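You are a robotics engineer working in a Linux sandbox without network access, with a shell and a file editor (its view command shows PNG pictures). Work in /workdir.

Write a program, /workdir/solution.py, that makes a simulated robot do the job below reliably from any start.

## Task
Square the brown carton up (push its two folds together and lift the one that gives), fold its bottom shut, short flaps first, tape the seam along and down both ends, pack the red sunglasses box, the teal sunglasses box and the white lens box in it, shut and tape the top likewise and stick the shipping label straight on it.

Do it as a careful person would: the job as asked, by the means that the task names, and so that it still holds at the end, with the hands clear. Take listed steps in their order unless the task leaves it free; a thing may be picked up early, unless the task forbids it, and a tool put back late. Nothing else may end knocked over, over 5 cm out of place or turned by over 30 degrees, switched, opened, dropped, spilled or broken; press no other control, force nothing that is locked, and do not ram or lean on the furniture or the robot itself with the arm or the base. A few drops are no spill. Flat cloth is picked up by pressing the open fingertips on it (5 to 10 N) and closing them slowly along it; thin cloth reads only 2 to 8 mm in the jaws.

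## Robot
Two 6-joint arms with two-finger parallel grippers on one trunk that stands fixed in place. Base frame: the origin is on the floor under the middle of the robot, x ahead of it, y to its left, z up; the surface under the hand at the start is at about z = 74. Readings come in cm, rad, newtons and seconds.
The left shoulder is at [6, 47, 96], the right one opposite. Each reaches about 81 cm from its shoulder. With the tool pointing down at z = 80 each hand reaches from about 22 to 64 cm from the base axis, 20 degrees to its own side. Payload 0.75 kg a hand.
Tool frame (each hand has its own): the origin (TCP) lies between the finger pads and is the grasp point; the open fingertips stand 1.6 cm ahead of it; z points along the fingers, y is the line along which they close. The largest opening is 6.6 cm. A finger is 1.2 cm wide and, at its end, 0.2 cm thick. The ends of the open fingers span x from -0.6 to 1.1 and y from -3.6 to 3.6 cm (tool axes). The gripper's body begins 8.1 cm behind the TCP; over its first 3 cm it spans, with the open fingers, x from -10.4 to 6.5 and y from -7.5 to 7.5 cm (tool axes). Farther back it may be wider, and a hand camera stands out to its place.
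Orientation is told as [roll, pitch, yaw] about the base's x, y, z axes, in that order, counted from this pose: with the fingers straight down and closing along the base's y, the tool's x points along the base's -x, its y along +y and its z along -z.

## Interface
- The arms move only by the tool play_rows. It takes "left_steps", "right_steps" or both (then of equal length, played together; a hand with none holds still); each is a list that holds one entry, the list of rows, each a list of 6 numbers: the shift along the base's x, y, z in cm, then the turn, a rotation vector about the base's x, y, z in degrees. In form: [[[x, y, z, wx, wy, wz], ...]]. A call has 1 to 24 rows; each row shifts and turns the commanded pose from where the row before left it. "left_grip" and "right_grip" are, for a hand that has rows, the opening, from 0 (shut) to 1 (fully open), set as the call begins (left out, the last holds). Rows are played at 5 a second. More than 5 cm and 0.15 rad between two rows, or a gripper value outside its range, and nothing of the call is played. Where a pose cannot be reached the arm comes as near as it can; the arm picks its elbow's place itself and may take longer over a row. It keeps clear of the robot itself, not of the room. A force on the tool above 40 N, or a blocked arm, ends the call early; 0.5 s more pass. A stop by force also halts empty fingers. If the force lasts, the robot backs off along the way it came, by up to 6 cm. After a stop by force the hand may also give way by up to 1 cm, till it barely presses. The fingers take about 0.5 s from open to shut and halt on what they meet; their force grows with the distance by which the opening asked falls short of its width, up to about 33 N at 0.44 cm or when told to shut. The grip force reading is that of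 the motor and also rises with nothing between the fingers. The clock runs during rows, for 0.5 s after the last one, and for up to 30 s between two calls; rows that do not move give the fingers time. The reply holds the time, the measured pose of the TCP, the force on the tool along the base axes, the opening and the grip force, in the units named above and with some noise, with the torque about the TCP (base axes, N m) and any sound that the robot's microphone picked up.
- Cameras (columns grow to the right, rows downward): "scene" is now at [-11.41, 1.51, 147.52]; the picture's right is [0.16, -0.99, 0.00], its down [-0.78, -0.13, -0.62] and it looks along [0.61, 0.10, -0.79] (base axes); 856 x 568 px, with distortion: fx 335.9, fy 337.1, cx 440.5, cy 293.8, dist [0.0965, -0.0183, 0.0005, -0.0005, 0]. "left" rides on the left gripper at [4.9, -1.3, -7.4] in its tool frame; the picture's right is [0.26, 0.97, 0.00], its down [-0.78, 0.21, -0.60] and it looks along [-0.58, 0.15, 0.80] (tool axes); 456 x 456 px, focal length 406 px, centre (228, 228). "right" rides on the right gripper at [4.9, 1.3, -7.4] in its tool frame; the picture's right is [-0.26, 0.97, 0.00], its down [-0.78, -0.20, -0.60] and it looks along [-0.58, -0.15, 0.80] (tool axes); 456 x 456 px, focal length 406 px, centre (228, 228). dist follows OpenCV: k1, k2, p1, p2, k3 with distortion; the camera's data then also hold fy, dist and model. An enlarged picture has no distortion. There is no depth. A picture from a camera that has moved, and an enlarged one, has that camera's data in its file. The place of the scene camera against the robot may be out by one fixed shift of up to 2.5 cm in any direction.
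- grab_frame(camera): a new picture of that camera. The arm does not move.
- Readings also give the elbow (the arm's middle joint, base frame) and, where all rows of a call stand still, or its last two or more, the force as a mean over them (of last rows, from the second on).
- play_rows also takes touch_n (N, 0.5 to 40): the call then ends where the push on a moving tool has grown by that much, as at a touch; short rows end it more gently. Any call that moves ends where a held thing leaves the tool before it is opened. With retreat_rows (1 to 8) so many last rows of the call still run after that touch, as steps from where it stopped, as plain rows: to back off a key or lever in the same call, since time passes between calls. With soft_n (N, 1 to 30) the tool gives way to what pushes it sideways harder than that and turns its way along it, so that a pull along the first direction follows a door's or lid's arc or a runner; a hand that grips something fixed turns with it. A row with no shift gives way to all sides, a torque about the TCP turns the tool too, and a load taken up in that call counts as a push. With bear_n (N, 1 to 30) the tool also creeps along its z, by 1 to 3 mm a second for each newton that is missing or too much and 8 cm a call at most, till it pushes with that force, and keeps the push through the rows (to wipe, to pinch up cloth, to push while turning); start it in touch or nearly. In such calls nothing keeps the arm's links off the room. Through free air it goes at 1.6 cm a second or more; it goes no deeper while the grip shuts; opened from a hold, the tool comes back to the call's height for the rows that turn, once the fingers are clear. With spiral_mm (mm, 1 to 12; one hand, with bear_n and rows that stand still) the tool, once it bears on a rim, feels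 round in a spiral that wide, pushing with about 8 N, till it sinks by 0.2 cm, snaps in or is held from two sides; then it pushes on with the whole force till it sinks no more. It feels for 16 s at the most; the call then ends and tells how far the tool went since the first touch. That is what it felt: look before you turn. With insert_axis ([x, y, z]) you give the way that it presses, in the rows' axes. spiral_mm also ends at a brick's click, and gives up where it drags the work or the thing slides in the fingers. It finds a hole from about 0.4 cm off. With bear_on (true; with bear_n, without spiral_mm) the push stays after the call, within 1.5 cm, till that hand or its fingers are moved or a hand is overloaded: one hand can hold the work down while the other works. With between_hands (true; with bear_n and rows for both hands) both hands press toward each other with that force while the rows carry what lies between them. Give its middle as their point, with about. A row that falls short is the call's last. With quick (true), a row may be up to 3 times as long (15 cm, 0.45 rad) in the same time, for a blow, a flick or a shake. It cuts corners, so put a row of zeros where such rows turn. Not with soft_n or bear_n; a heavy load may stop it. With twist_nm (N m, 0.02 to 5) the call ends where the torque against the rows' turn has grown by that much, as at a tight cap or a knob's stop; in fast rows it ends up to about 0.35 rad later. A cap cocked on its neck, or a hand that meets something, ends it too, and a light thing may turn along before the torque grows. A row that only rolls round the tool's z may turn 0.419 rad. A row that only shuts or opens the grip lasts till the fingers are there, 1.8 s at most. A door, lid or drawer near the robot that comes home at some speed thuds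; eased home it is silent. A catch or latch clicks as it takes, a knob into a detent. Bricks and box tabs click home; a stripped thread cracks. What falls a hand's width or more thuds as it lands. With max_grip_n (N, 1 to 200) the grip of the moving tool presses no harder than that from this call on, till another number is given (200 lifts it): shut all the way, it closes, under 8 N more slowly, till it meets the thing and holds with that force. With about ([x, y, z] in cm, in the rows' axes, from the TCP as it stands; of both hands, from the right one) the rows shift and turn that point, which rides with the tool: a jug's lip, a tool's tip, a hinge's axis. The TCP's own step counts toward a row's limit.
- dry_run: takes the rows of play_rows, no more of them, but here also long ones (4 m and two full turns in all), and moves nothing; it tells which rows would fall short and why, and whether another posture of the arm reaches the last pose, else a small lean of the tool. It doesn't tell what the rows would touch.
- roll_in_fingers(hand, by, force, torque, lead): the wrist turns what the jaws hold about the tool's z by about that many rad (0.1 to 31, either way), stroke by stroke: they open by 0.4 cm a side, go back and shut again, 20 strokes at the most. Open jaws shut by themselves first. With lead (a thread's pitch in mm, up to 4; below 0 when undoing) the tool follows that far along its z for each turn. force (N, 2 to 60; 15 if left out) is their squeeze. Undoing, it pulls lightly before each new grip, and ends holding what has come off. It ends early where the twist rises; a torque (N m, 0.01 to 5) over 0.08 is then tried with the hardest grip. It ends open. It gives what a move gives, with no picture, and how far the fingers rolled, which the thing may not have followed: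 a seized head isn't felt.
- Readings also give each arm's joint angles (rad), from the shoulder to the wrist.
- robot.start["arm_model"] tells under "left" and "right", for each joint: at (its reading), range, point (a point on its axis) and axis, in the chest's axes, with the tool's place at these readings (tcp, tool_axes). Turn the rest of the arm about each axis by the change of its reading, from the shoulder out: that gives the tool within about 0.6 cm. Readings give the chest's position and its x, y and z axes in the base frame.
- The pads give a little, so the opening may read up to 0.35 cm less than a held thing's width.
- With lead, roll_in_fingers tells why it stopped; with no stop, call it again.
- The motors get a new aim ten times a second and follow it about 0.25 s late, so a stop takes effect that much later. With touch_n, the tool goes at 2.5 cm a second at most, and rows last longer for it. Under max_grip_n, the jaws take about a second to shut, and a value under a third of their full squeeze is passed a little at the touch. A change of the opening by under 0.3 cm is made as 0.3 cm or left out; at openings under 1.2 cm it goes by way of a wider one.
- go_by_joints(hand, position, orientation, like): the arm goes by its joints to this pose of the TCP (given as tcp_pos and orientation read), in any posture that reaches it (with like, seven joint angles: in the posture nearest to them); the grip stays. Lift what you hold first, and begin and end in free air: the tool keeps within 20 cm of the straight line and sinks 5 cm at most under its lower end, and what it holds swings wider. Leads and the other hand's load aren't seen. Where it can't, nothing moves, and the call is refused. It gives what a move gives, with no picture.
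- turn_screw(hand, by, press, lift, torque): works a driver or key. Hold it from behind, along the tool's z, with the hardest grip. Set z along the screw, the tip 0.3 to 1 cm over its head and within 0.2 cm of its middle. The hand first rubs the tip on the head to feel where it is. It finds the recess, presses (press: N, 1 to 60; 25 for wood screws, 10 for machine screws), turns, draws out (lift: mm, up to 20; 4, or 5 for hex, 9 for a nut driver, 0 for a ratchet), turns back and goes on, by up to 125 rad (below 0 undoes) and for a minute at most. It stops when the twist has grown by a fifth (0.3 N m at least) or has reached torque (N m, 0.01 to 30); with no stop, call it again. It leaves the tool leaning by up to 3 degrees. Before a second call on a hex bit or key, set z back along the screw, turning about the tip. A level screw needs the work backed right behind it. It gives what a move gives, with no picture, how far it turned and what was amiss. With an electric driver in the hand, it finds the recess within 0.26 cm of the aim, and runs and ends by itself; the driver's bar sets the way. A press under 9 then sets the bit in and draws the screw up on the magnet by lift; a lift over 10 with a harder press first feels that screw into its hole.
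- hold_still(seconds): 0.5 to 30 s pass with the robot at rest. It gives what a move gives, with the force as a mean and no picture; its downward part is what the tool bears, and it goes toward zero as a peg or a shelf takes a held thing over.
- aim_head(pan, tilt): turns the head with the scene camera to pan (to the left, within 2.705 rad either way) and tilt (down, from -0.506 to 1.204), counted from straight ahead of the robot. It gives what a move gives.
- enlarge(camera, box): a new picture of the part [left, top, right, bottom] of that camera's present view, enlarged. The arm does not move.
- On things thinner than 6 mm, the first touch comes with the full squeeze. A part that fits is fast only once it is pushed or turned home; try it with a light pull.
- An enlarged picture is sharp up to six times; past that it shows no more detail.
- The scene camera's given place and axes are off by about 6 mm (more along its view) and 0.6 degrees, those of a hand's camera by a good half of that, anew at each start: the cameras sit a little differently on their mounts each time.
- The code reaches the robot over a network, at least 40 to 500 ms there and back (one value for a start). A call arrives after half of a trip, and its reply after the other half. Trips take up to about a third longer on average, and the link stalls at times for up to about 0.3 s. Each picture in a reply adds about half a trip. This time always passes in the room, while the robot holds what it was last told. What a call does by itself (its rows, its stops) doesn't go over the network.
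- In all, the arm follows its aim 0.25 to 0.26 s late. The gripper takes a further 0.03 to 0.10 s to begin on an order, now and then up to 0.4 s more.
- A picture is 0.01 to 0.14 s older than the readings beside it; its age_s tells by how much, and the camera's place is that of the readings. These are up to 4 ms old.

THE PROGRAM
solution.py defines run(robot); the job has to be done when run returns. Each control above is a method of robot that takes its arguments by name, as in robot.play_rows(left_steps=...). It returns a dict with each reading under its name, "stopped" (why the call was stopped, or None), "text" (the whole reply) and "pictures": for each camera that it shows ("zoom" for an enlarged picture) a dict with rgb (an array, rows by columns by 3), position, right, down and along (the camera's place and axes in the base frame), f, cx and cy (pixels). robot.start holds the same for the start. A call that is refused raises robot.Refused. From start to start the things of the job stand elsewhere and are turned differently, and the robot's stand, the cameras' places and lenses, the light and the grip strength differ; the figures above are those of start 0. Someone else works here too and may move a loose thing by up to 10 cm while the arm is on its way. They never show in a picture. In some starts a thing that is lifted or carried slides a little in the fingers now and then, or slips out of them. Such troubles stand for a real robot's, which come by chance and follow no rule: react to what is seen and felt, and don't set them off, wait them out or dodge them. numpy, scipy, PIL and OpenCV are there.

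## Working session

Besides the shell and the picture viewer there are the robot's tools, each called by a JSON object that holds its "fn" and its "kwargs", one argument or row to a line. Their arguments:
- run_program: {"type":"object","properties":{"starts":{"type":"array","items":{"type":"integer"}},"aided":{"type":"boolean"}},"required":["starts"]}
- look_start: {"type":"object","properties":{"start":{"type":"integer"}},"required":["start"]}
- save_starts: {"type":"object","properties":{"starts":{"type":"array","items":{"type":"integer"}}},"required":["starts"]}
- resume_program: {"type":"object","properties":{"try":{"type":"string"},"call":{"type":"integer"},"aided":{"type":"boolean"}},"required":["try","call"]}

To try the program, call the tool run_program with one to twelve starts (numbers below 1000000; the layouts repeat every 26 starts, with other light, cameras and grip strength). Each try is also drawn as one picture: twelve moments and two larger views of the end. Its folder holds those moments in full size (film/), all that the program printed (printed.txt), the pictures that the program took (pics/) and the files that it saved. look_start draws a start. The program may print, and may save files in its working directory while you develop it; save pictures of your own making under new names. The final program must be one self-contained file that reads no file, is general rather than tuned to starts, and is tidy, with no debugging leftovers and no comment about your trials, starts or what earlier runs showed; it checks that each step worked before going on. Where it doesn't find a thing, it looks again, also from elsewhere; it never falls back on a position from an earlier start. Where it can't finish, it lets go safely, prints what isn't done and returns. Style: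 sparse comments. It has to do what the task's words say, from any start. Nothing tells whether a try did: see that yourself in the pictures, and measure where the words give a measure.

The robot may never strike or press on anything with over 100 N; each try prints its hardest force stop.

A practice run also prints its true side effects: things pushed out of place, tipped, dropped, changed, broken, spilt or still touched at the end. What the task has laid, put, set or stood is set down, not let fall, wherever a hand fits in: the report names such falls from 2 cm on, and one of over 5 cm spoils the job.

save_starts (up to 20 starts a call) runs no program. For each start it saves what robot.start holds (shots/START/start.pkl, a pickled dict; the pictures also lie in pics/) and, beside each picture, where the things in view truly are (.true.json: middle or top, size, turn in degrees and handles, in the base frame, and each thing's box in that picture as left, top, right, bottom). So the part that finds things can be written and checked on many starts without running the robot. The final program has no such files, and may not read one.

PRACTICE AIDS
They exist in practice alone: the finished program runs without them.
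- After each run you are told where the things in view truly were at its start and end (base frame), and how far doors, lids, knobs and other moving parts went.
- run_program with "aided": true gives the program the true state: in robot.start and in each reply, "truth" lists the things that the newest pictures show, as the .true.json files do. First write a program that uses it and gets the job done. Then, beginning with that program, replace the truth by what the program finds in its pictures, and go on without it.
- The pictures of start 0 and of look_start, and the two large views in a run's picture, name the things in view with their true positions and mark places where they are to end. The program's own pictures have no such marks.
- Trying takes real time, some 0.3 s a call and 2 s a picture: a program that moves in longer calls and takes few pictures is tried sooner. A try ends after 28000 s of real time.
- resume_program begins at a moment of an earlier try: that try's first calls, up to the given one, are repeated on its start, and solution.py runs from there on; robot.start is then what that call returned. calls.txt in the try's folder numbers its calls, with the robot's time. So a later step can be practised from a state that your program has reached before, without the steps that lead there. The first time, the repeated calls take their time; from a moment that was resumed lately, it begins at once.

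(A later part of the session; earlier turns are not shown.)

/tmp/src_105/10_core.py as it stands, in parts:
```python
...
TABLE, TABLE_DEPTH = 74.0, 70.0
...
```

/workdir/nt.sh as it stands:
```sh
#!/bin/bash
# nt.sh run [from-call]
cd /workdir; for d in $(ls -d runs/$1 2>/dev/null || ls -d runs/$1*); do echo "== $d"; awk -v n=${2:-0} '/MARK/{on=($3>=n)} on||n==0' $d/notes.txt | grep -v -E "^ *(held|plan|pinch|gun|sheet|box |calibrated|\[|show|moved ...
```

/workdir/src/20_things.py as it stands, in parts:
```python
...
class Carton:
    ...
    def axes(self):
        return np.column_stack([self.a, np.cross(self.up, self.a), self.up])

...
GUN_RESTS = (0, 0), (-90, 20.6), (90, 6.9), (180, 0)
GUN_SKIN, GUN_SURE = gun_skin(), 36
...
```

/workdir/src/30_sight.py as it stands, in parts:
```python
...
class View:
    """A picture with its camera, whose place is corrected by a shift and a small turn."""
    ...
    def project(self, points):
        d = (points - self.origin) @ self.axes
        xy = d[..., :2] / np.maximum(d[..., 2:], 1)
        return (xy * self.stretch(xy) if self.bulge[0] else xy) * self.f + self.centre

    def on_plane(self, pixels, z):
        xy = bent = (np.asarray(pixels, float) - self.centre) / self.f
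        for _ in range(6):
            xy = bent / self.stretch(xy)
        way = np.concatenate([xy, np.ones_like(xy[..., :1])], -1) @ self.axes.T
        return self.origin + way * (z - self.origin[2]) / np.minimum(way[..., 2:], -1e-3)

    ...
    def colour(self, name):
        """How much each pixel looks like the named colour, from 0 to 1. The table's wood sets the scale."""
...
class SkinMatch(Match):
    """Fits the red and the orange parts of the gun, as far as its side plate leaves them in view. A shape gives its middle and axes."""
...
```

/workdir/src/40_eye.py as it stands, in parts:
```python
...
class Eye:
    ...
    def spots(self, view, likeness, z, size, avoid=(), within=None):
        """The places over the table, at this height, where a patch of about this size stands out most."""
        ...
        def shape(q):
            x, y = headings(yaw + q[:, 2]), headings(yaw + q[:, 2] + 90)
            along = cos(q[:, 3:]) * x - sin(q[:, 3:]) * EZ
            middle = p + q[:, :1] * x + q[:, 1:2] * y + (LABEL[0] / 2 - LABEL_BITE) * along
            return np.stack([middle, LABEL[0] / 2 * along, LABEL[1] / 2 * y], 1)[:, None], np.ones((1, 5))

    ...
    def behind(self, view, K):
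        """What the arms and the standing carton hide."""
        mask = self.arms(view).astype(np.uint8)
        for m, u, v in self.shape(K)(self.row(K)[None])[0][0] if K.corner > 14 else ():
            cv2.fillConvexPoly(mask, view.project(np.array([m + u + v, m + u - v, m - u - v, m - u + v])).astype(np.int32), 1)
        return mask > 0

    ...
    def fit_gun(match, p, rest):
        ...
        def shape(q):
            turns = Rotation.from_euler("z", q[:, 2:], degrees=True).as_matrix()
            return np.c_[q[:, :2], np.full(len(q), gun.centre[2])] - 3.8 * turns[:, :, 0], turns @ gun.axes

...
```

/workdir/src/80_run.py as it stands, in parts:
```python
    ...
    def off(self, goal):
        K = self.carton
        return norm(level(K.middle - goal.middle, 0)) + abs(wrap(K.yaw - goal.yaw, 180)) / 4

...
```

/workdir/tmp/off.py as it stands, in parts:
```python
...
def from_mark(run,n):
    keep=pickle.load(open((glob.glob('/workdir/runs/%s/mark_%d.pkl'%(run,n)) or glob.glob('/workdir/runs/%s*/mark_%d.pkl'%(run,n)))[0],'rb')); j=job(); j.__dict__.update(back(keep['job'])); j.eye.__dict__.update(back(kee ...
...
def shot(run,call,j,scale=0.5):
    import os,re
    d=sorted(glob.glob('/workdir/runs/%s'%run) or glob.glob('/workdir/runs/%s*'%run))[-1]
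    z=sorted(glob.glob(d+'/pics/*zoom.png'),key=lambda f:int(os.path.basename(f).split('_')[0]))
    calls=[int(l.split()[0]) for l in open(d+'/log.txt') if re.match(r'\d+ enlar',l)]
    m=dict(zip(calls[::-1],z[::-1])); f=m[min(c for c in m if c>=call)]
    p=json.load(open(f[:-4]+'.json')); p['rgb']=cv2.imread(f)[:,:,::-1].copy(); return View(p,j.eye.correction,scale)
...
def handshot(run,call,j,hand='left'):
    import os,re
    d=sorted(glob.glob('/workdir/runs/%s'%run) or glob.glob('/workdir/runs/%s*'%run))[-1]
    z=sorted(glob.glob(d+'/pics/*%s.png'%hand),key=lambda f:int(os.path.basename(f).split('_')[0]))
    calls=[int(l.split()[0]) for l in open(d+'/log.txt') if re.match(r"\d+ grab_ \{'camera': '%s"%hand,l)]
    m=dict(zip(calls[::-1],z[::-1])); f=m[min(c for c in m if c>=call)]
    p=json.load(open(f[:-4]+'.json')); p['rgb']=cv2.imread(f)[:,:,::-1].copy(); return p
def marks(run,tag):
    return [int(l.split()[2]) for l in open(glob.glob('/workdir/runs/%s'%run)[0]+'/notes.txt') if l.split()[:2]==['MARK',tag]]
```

View /workdir/tmp/m.png

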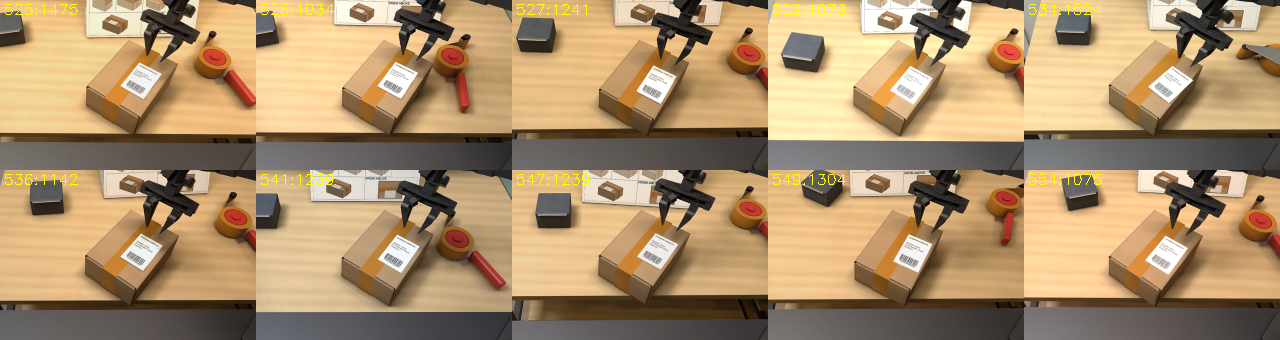

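```bash
cd /workdir && W=150 ./nt.sh 105_start47 850 | sed 's/| truth None None {}//' | head -48; W=150 ./nt.sh 105_start25 330 | sed 's/| truth None None {}//' | grep -v -E "^ (pair|park|gap)" | head -34
```

```text
== runs/105_start47
@862 LOOK 867 z79 [40.1 -15.3 -34.5 90 86.6 85.2 1.6 38.1] 
 left -1 2.0 2.0 (60, 9, 1, 0.7)
 right -1 2.0 -3.84 (70, 7, -1, 0.4)
@884 LOOK 890 z79 [39.2 -14.5 -35.7 90 83 86.2 43.6 40.6] 
 pair 2.0 [(30, 40, 0), (30, -20, 0)]
@898 LOOK 901 z79 [39.3 -14.4 -35.6 90 84.2 86.9 54.3 53.5] 
@901 LOOK 904 z79 [39.2 -14.4 -35.1 90 85 86.4 53.2 51.4] 
 tape [0 0 0 0 0 0 0 0 0 0 0 0] [0 0 0] [0 0 0]
 pair 1.62 [(0, 0, 1), (-45, 0, 1)]
@923 LOOK 926 z79 [40 -14.7 -39.2 90 85 86.9 47 54.5] 
 tape [0 0 0 0 0 0 0 0 0 0 0 0] [0 0 0] [0 0 0]
 gap gun 2.18
 TROUBLE 951 stopped in row 13 (right hand): the held thing left the tool; the commanded pose is now the measured one
@960 LOOK 963 z79 [42.3 -12.7 -54.3 90 90 90 90 90] 
 tape [0 0 0 0 0 0 0 0 0 0 0 0] [0 0 0] [0 0 0]
@964 LOOK 967 z79 [42.6 -12.8 -53.8 90 85.6 90.5 53.7 53.8] 
 tape [0 0 0 0 0 0 0 0 0 0 0 0] [0 0 0] [0 0 0]
 pair 1.3 [(-15, 0, 1), (-45, 0, 1)]
 TROUBLE 982 stopped in row 1 (left hand): the force on the tool passed its limit at 40 N (the readings are from after the stop); the commanded pose i
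@993 LOOK 996 z79 [44.1 -14.9 -56.9 90 86.9 89.4 46.1 51.6] 
 tape [0 0 0 0 0 0 0 0 0 0 0 0] [0 0 0] [0 0 0]
 pair 1.3 [(-15, 0, 1), (-45, 0, 1)]
@1011 LOOK 1014 z79 [40.7 -16.3 -39.4 90 85.3 87.1 47.1 52.2] 
 tape [0 0 0 0 0 0 0 0 0 0 0 0] [0 0 0] [0 0 0]
 gap gun 2.77
@1028 LOOK 1031 z79 [40.6 -16.3 -39.4 90 83.9 86.2 47.5 52.2] 
 tape [0 0 0 0 0 0 0 0 0 0 0 0] [0 0 0] [0 0 0]
 gap gun 2.18
 press 0.96 0.15 25.9
 WALL 1072 aim [-10.01 -1.47 -4.78 114] free [-11.58 -0.1 -7.89] true [-11.58 -0.1 -7.89] rise 113 axis [-0 1 0.03]
 press 0.24 0.08 26.1
 WALL 1143 aim [10.02 -0.95 0.04 30] free [11.62 -0.18 -2.84] true [12.58 0.01 -2.3] rise 31 axis [-0.02 1 0.01]
 press 0.4 0.0 25.7
 WALL 1153 aim [10.62 -0.69 -2.98 30] free [11.35 -0.02 -4.63] true [11.35 -0.02 -4.63] rise 31 axis [0.01 1 0.01]
@1171 LOOK 1175 z79 [40.6 -16 -37.4 90 90 90 90 90] 
 tape [1 1 1 1 1 1 1 1 1 1 1 1] [1 1 1] [1 1 1]
@1180 LOOK 1184 z79 [40.6 -15.9 -37.3 90 90 90 90 90] 
@1186 LOOK 1189 z79 [40.6 -15.9 -37.1 90 90 90 90 90] 
 in hand [-1.23 -0.78 -0.56 7.87] 19.20631785674429 0.8509635099023014
@1230 LOOK 1235 z79 [40.7 -15.7 -37.5 90 90 90 90 90] 
== runs/105_start25
@340 LOOK 345 z88 [35.6 -13.6 -46.8 89.8 84.2 88.9 46.9 37.8] 
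@355 LOOK 360 z88 [36 -13.3 -45.3 89.2 85 85.3 53.7 54.7] 
@360 LOOK 363 z88 [35.9 -13.4 -45.5 89.3 85.5 86.3 55 54] 
 tape [0 0 0 0 0 0 0 0 0 0 0 0] [0 0 0] [0 0 0]
 press 0.96 0.13 22.9
 WALL 404 aim [-9.99 -0.94 -5.21 114] free [-12.14 0.04 -8.06] true [-12.14 0.04 -8.06] rise 113 axis [-0 1 0.03]
 TROUBLE 455 the seam runs out of reach
@473 LOOK 476 z88 [35.5 -13.8 -45.9 89.3 90 90 90 90] 
 tape [1 1 1 1 1 1 1 1 1 1 1 1] [1 1 1] [0 0 0]
@499 LOOK 502 z88 [38.6 -15.8 -38.4 89.3 90 90 90 90] 
 tape [1 1 1 1 1 1 1 1 1 1 1 1] [1 1 1] [0 0 0]
 press 0.96 0.19 23.0
 WALL 548 aim [-10.34 -1.01 -4.2 114] free [-11.7 0.12 -7.5] true [-11.7 0.12 -7.5] rise 114 axis [-0 1 0.04]
 press 0.24 0.13 23.0
 WALL 612 aim [11.01 -0.37 -0.41 30] free [11.91 -0.02 -3.36] true [13.08 0.16 -4.36] rise 35 axis [0.04 1 -0.01]
 press 0.4 0.0 22.8
 WALL 622 aim [11.36 -0.18 -2.95 30] free [11.76 0.06 -4.38] true [13.88 0.6 -6.1] rise 39 axis [0.09 0.99 -0.05]
@639 LOOK 643 z88 [38.7 -15.9 -39.2 89.3 90 90 90 90] 
 tape [1 1 1 1 1 1 1 1 1 1 1 1] [1 1 1] [0 0 1]
 press 0.96 0.13 22.6
 WALL 689 aim [-9.57 -0.77 -4.1 114] free [-11.85 0.12 -7.56] true [-11.85 0.12 -7.56] rise 113 axis [0.01 1 0.04]
 press 0.84 0.17 23.2
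 WALL 755 aim [10.1 -0.24 -0.23 30] free [11.4 -0.03 -3.42] true [11.4 -0.03 -3.42] rise 30 axis [-0.01 1 0.01]
 press 0.4 0.0 23.3
 WALL 765 aim [10.27 -0.07 -2.66 30] free [11.17 -0.05 -4.54] true [11.17 -0.05 -4.54] rise 31 axis [0 1 -0.01]
@782 LOOK 786 z88 [39 -16.5 -39.5 89.3 90 90 90 90] 
 tape [1 1 1 1 1 1 1 1 1 1 1 1] [1 1 1] [1 1 1]
@791 LOOK 795 z88 [39.1 -16.3 -38.5 89.3 90 90 90 90] 
@797 LOOK 800 z88 [39.1 -16.2 -38.6 89.3 90 90 90 90] 
@823 LOOK 827 z88 [47.7 -5.1 -49.4 89.3 90 90 90 90] 
@849 LOOK 852 lies [43.9 -11.6 -48.9 90 0 0 0 0] 
@868 LOOK 873 z79 [37.9 -15.4 -40.3 90 3.1 1 1.1 0.3] 
@873 LOOK 876 z79 [37.9 -15.5 -41.3 90 2.1 -0.3 1.1 0] 
```

```bash
cd /workdir && sed -n '/    def pose(self, x, y, z, rise/,/^LABEL,/p' src/20_things.py; awk '/MARK/{on=($3>=1380)} on' runs/105_start34/notes.txt | grep -E "MARK|gun|TROUBLE|plan right" | cut -c1-140 | tail -30; for d in 101_start2 103_start15 103_start19 103_start22 103_start23 103_start24 105_start27 105_start36 105_start54; do awk -v d=$d '/MARK/{on=($2=="turn_over")} on&&/LOOK|TROUBLE/{l=l" | "$3" "$4" "$5" "$6" "$7} END{print d,l}' runs/$d/notes.txt | cut -c1-150; done
```

```text
    def pose(self, x, y, z, rise, pry=0.0):
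        middle, axes = gun_in_hand([*self.hold[:3], pry])
        R = self.axes @ np.array([[-cos(rise), -sin(rise), 0], [0, 0, 1], [-sin(rise), cos(rise), 0]]) @ axes.T
        return self.place(x, y, z) - R @ (middle + axes @ ROLLER), R

    def path(self):
        e = self.END
        return [self.pose(*self.aim), self.pose(-e, 0, self.DOWN, self.FAR), *(self.pose(x, 0, 1, self.TOP) for x in (-e, -3, 4, e)),
                *(self.pose(e + 1, 0, z, self.NEAR) for z in (1, self.DOWN))]

    def steepest(self):
        """The greatest rise that the arm reaches at the far end; there the roller meets the wall near the end of its tape."""
        places = (-self.END - 2, 0, self.DOWN + 2), (1 - self.END, 0, 3)
        return next((r for r in range(114, self.FAR, -2) if all(postures("right", *self.pose(*p, r))[1] > 0.6 for p in places)), self.FAR)

    @property
    def at(self):
        (p, R), (middle, axes) = self.rig.pose("right"), gun_in_hand(self.hold)
        return (p + R @ (middle + axes @ ROLLER) - self.origin) @ self.axes

    def look(self):
        before = self.at
        self.hold = self.eye.gun_held(self.hold)
        self.aim[:3] += self.at - before

    def follow(self, carton):
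        before = self.at
        self.lay_on(carton)
        self.aim[0] += self.at[0] - before[0]

    def step(self, dx, dz, rise=None):
        """Shifts the roller and steers it back onto the seam."""
        x, y, z, last = self.aim
        self.aim = vec(x + dx, np.clip(y - np.clip(0.6 * self.at[1], -0.6, 0.6), -2, 2), z + dz, rise or last)
        pose = self.pose(*self.aim, self.hold[3])
        if postures("right", *pose)[1] < -1:
            raise NoWay("the seam runs out of reach")
        self.rig.move({"right": pose}, speed=3.5, turning=12)
        if rise:
            self.look()

    def go(self, x, z, rise=None):
        for gain in (1, 0.8, 0.7, 0.7):
            self.step(gain * (x - self.at[0]), gain * (z - self.at[2]), rise)
            if norm((self.at - (x, 0, z)) / (1, 1, 1.4)) < 0.6:
                return

    def along(self, x):
        """Rolls on the top with a part of the arm's weight."""
        self.step(np.clip(x - self.at[0], -1, 4), self.at[2] + 0.5 - self.aim[2], self.TOP)
        if self.at[2] < -1.5:
            raise Trouble("the roller has left the top")

    def wall(self, way, more, *heights):
        """Leans on the end wall that lies this way until the jaws begin to give, and some more; then rolls to each height, or until it tops the wall."""
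        rig, free = self.rig, self.rig.gap("right")
        for _ in range(14):
            if rig.gap("right") < free + 0.09 and abs(self.at[0]) > self.END - 1.8:
                self.step(0.5 * way, 0)
        if more:
            self.step(more * way, 0)
        x = self.at[0]
        note("press", round(more, 2), round(rig.gap("right") - free, 2), rig.state["right_gripper_force"])
        self.eye.show("wall", self)
        for z in heights:
            up = np.sign(z - self.at[2])
            for _ in range(12):
                if up * (z - self.at[2]) > 0.2 and (self.at[2] < 1.2 or rig.gap("right") > free + 0.03):
                    self.step(0.5 * (x - self.at[0]), up * np.clip(0.7 * abs(z - self.at[2]), 0.6, 1.5))


LABEL, LABEL_HEIGHT, LABEL_BITE, FEEDER = (11.4, 7.6, 0), TABLE + 7.5, 1.4, (14.4, 12, 7.6)
   MARK tape 1398 t=3045
   plan right 2.0 
   MARK tidy 1406 t=3059
   gun [ 57.33 -59.82  78.92] 115.7 -90 [(-37, -0.24), (24, 0.2), (6, 0.05), (-9, -0.09)]
   gun [ 57.13 -60.11  78.92] 113.5 -90 [(-36, -0.24), (26, 0.21), (6, 0.06), (-8, -0.09)]
   plan right 2.0 
   gun [ 56.18 -59.72  78.6 ] 113.1 90 [(-23, -0.2), (16, 0.22), (61, 0.55), (10, 0.13)]
   plan right 2.0 (1, 0, 45.0, -5.5, -15, -1, 0)
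   gap gun 4.37
   MARK tidy 1427 t=3112
   gun [ 45.69 -60.65  76.9 ] 37.1 180 [(-2, -0.01), (-13, -0.15), (-14, -0.11), (64, 0.55)]
   plan right 2.0 (0.7, 0, 1, 50, -30, 1)
   MARK tidy 1439 t=3135
   gun [ 45.91 -60.7   76.9 ] 36.7 180 [(-3, -0.02), (-12, -0.14), (-14, -0.11), (63, 0.54)]
   plan right 2.0 (0.7, 0, 1, 50, -30, 1)
   MARK tidy 1450 t=3159
   gun [ 46.14 -60.59  76.9 ] 38.9 180 [(-3, -0.02), (-13, -0.15), (-14, -0.11), (64, 0.54)]
   plan right 2.0 (0.7, 0, 1, 50, -30, 1)
   MARK tidy 1461 t=3183
   gun [ 46.08 -60.84  76.9 ] 40.1 180 [(-3, -0.02), (-12, -0.14), (-14, -0.11), (63, 0.54)]
   MARK stick 1467 t=3191
   plan right 2.0 
   MARK stick 1514 t=3296
   plan right 2.0 
101_start2  | z88 [ 38.4 -15.9 -44.7 | z88 [ 49.3 -4. -43.3 | lies [ 43.9 -11.2 -44.5 | z79 [ 37.8 -16.3 -36.5
103_start15  | z88 [ 34.7 -13.4 -40.6 | z88 [ 48.4 -5.6 -44.4 | lies [ 43.4 -12.1 -43.8 | z79 [ 35.2 -3.4 -67.6
103_start19  | z88 [ 37.6 -16.6 -44.8 | z88 [ 47.3 -3.8 -44.9 | lies [ 43.1 -12.1 -45.1 | z79 [ 37.7 -16.2 -38.1
103_start22  | z88 [ 37. -14.8 -44.5 | z88 [ 49.3 -7. -41.7 | lies [ 43.1 -12.4 -45.5 | z79 [ 35.9 -3. -69.2
103_start23  | z88 [ 38.3 -16.5 -42.8 | z88 [ 48.4 -5. -45.3 | lies [ 43.5 -11.4 -44.4 | z79 [ 37.9 -15.6 -42.3
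103_start24  | z88 [ 35.2 -12.7 -43.1 | z88 [ 48.8 -5.7 -44.3 | lies [ 43.4 -11.9 -45. | z79 [ 34.4 -3.1 -67.1
105_start27  | z88 [ 36.6 -14.1 -39.5 | z88 [ 47.9 -5.1 -43.2 | lies [ 43. -12.3 -43.7 | z79 [ 39.1 -16.6 -35.2
105_start36  | z88 [ 37.9 -17. -43.8 | z88 [ 46.9 -4.4 -51.9 | lies [ 44.5 -10.7 -48.5 | z79 [ 38.6 -15.6 -40.8
105_start54  | z88 [ 37.6 -17.3 -44. | z88 [ 47. -3.7 -46.4 | lies [ 43.7 -11.3 -45.3 | z79 [ 38.6 -16.2 -36.6
```

```bash
cd /workdir && grep -E "^14(1[3-9]|2[0-9]|3[0-8]) " runs/105_start34/log.txt | cut -c1-150; awk '/MARK/{on=($3>=1406 && $3<1461)} on' runs/105_start34/notes.txt | grep reach; python3 tmp/pp.py 4 320 105.34:1410 105.34:r1413 105.34:1431 105.34:1443
```

```text
1413 enlar {'camera': 'scene'} 
1414 play_  R d[24.5 -7.9  2.3] tip[ 51.5 -60.6 108.3] F[-3.  1. -1.] g6.6 
1415 play_  R d[ 5.9 -0.7 -0.3] tip[ 57.5 -61.6 107.8] F[-4. -0. -1.] g6.6 
1416 grab_ {'camera': 'right'} 
1417 play_  R d[  0.7  -4.4 -24.7] tip[ 58.2 -65.4  83.6] F[ 0. -1.  1.] g6.6 
1418 play_  R d[ 0. -0. -3.] tip[ 58.1 -65.4  80.7] F[ 0. -0.  3.] g6.6 
1419 play_  R d[-0.  -0.2  0.2] tip[ 58.1 -65.6  80.6] F[0. 1. 2.] g6.6 
1420 play_ {'touch_n': 9} R d[ 0.  -0.  -5.8] tip[ 58.5 -65.9  79.7] F[-0. -1.  3.] g6.6 STOP stopped in row 7 (right hand): the force on the tool cha
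1421 play_ {'touch_n': 14} R d[ 0.  -0.  -5.9] tip[ 58.7 -66.   75.5] F[-2.  3.  5.] g6.6 STOP stopped in row 15 (right hand): the force on the tool c
1422 play_ {'touch_n': 14} R d[ 0.  -0.  -1.8] tip[ 58.9 -66.   75.6] F[-1.  0. -0.] g6.6 STOP stopped in row 5 (right hand): the force on the tool ch
1423 play_ {'right_grip': 0.0, 'max_grip_n': 200} R d[0. 0. 0.] tip[ 58.8 -66.   75.6] F[-1.  1. -0.] g4.4 
1424 play_  R d[-15.6  -0.9   1.8] tip[ 42.4 -66.7  76.9] F[ 1. -0. -4.] g4.2 
1425 play_  R d[-1.5  0.2 -0.7] tip[ 41.5 -67.4  77.9] F[ 1.  0. -4.] g4.2 
1426 play_ {'right_grip': 1.0} R d[ 0.  0. -0.] tip[ 41.6 -67.6  78. ] F[ 1. -0. -0.] g6.6 
1427 play_  R d[0.6 5.7 5.6] tip[ 41.5 -62.   82.4] F[-1. -1. -2.] g6.6 
1428 play_  L d[0. 0. 0.] tip[ 27.8  51.2 106.4] F[-0. -0. -0.] g6.0 
1429 play_  R d[-14.6   8.3  24.3] tip[ 28.  -52.5 107. ] F[ 1.  0. -1.] g6.6 
1430 go_by {'hand': 'right'} R d[0 0 0] tip[ 27.  -52.3 106.1] F[ 2. -0.  2.] g6.6 
1431 enlar {'camera': 'scene'} 
1432 grab_ {'camera': 'scene'} 
1433 enlar {'camera': 'scene'} 
1434 play_  R d[ 14.3 -10.1 -22.5] tip[ 41.9 -61.7  84.2] F[ 1. -1.  2.] g6.6 
1435 play_  R d[ 0. -0. -3.] tip[ 41.8 -61.7  81.1] F[-0. -1.  1.] g6.6 
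1436 play_  R d[ 0.1 -0.1  0.1] tip[ 41.8 -61.7  81.1] F[-2.  1.  1.] g6.6 
1437 play_ {'touch_n': 9} R d[ 0.  -0.  -5.9] tip[ 41.9 -61.9  79.5] F[-0.  0.  7.] g6.6 STOP stopped in row 7 (right hand): the force on the tool cha
1438 play_ {'touch_n': 14} R d[ 0.  -0.  -5.4] tip[ 42.2 -62.2  79.4] F[-1.  0.  6.] g6.6 STOP stopped in row 6 (right hand): the force on the tool ch
   reach [ 0.67 -0.28  0.71]
   reach [ 0.23 -0.41  4.12]
   reach [ 0.5  -0.49  4.13]
   reach [ 0.59 -0.47  4.15]
```

View /workdir/tmp/m.png

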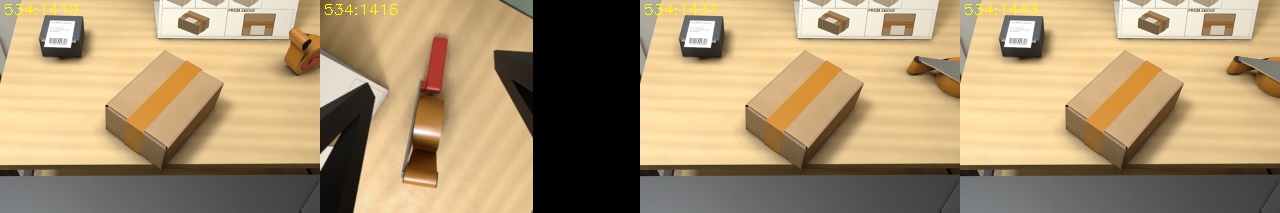

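```bash
cd /workdir && sed -n '/    def hand(self/,/def /p;/def spots/,/def /p' src/40_eye.py; cat > tmp/g10.py <<'EOF'
exec(open('/workdir/tmp/off.py').read())
run='105_start34'; j=from_mark(run,1406)
v=shot(run,1412,j); p=v.on_plane(v.size/2,TABLE+4); m=SkinMatch(v,p,j.eye.behind(v,j.carton))
print([(round(f[0]),round(f[1],2),f[2].centre,round(f[2].yaw)) for f in [Eye.fit_gun(m,p,r) for r in GUN_RESTS]])
h=handshot(run,1416,j,'right'); w=View(h)
for p in j.eye.spots(w,w.colour('orange'),TABLE+4,7)[:2]:
    m=SkinMatch(w,p,np.zeros(w.rgb.shape[:2],bool)); fits=[Eye.fit_gun(m,p,r) for r in GUN_RESTS]
    print(p,[(round(f[0]),round(f[1],2),f[2].centre,round(f[2].yaw)) for f in fits])
ims=[]
for view,g in ((w,fits[1][2]),(w,fits[2][2])):
    im=view.rgb.astype(np.uint8).copy()
    for q,t in zip(view.project(g.centre+GUN_SKIN[:,:3]@g.axes.T),GUN_SKIN[:,6]): cv2.circle(im,(int(q[0]),int(q[1])),1,(0,255,0) if t else (0,0,255),-1)
    ims.append(im)
ims.append((np.dstack([w.colour('reddish'),w.colour('orange'),0*w.colour('red')])*255).astype(np.uint8))
ims=[cv2.resize(i,(400,400)) for i in ims]
t=[m for m in marks('105_start41','tape')]; print(t); j=from_mark('105_start41',t[2]); z=shot('105_start41',t[2]+4,j,1.0)
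ims.append(cv2.resize(z.rgb.astype(np.uint8)[150:550,200:600],(400,400)))
cv2.imwrite('/workdir/tmp/m.png',np.hstack(ims)[:,:,::-1])
EOF
python3 tmp/g10.py; grep -E "WALL|press|tape" runs/105_start41/notes.txt | sed 's/  */ /g' | cut -c1-130 | head -18
```

```text
    def hand(self, side, scale=0.7):
        picture = self.rig.robot.grab_frame(camera=side)["pictures"][side]
        (p, R), (q, S) = self.rig.reading(side), self.rig.pose(side)
        at = vec(*picture["position"])
        return View(picture, np.r_[q + S @ R.T @ (at - p) - at, rotvec(S @ R.T)], scale)

    def arms(self, view):
    def spots(self, view, likeness, z, size, avoid=(), within=None):
        """The places over the table, at this height, where a patch of about this size stands out most."""
        xs, ys = np.arange(self.near - 8, self.near + 48, 0.5), np.arange(self.edge - 124, self.edge + 4, 0.5)
        places = np.stack(np.meshgrid(xs, ys, [z], indexing="ij"), -1)[:, :, 0]
        seen = view.at(likeness, places).astype(np.float32)
        for box in avoid:
            seen *= distance(places, box) > 0
        if within:
            seen *= distance(places, within) < 0
        peaks = blur(seen, 0.7 * size) - 0.7 * blur(seen, 2.2 * size)
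        tops = np.argwhere((peaks == ndimage.maximum_filter(peaks, int(2 * size))) & (peaks > max(0.08, 0.4 * peaks.max())))
        return [places[i, j] for i, j in sorted(tops, key=lambda t: -peaks[tuple(t)])[:8]]

    def sheet(self, view, p, yaw):
[(-22, -0.14, array([ 59. , -62.3,  76.9]), 96), (54, 0.44, array([ 57. , -59.9,  78.9]), 113), (23, 0.21, array([ 56.7, -59.4,  78.6]), 115), (-6, -0.06, array([ 58.7, -62.7,  76.9]), 121)]
[ 51.5 -50.2  78. ] [(-26, -0.19, array([ 54.7, -60.3,  76.9]), 110), (15, 0.21, array([ 48.6, -45.1,  78.9]), -62), (61, 0.53, array([ 55.9, -60.5,  78.6]), 113), (4, 0.05, array([ 53.9, -60.1,  76.9]), 130)]
[ 56.  -59.8  78. ] [(-26, -0.19, array([ 54.8, -60.3,  76.9]), 109), (45, 0.39, array([ 56. , -60.6,  78.9]), 113), (60, 0.52, array([ 56. , -60.6,  78.6]), 112), (4, 0.05, array([ 54. , -60.2,  76.9]), 130)]
[420, 555, 698, 1028, 1173]
 MARK tape 420 t=958
 tape [0 0 0 0 0 0 0 0 0 0 0 0] [0 0 0] [0 0 0]
 press 0.03 0.1 32.7
 WALL 465 aim [-11.22 -1.24 -4.82 114. ] free [-12.57 0.02 -7.59] true [-12.57 0.02 -7.59] rise 114 axis [0. 1. 0.04]
 press 0.01 0.07 32.9
 WALL 527 aim [ 9.45 -0.61 -0.65 30. ] free [11.68 -0.08 -3.49] true [12.62 0.19 -3.39] rise 32 axis [-0.01 1. 0. ]
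 press 0.4 0.0 32.9
 WALL 537 aim [10.67 -0.5 -3.14 30. ] free [11.3 0.05 -4.65] true [12.44 0.1 -4.84] rise 33 axis [ 0.02 1. -0.01]
 MARK tape 555 t=1196
 tape [1 1 1 1 1 1 1 1 1 1 1 1] [1 1 1] [1 1 0]
 press 0.0 0.1 32.8
 WALL 605 aim [-11.46 -1.25 -4.53 114. ] free [-12.68 -0.08 -7.57] true [-12.68 -0.08 -7.57] rise 114 axis [0. 1. 0.04]
 press 0.6 0.03 33.0
 WALL 671 aim [ 9.25 -0.87 -0.17 30. ] free [11.32 0.04 -3.13] true [11.32 0.04 -3.13] rise 31 axis [-0.01 1. 0.02]
 press 0.4 0.0 32.7
 WALL 681 aim [10.33 -0.74 -3.01 30. ] free [11.06 -0. -4.5 ] true [11.06 -0. -4.5 ] rise 31 axis [-0. 1. 0.01]
 MARK tape 698 t=1450
 tape [1 1 1 1 1 1 1 1 1 1 1 1] [1 1 1] [1 1 0]
```

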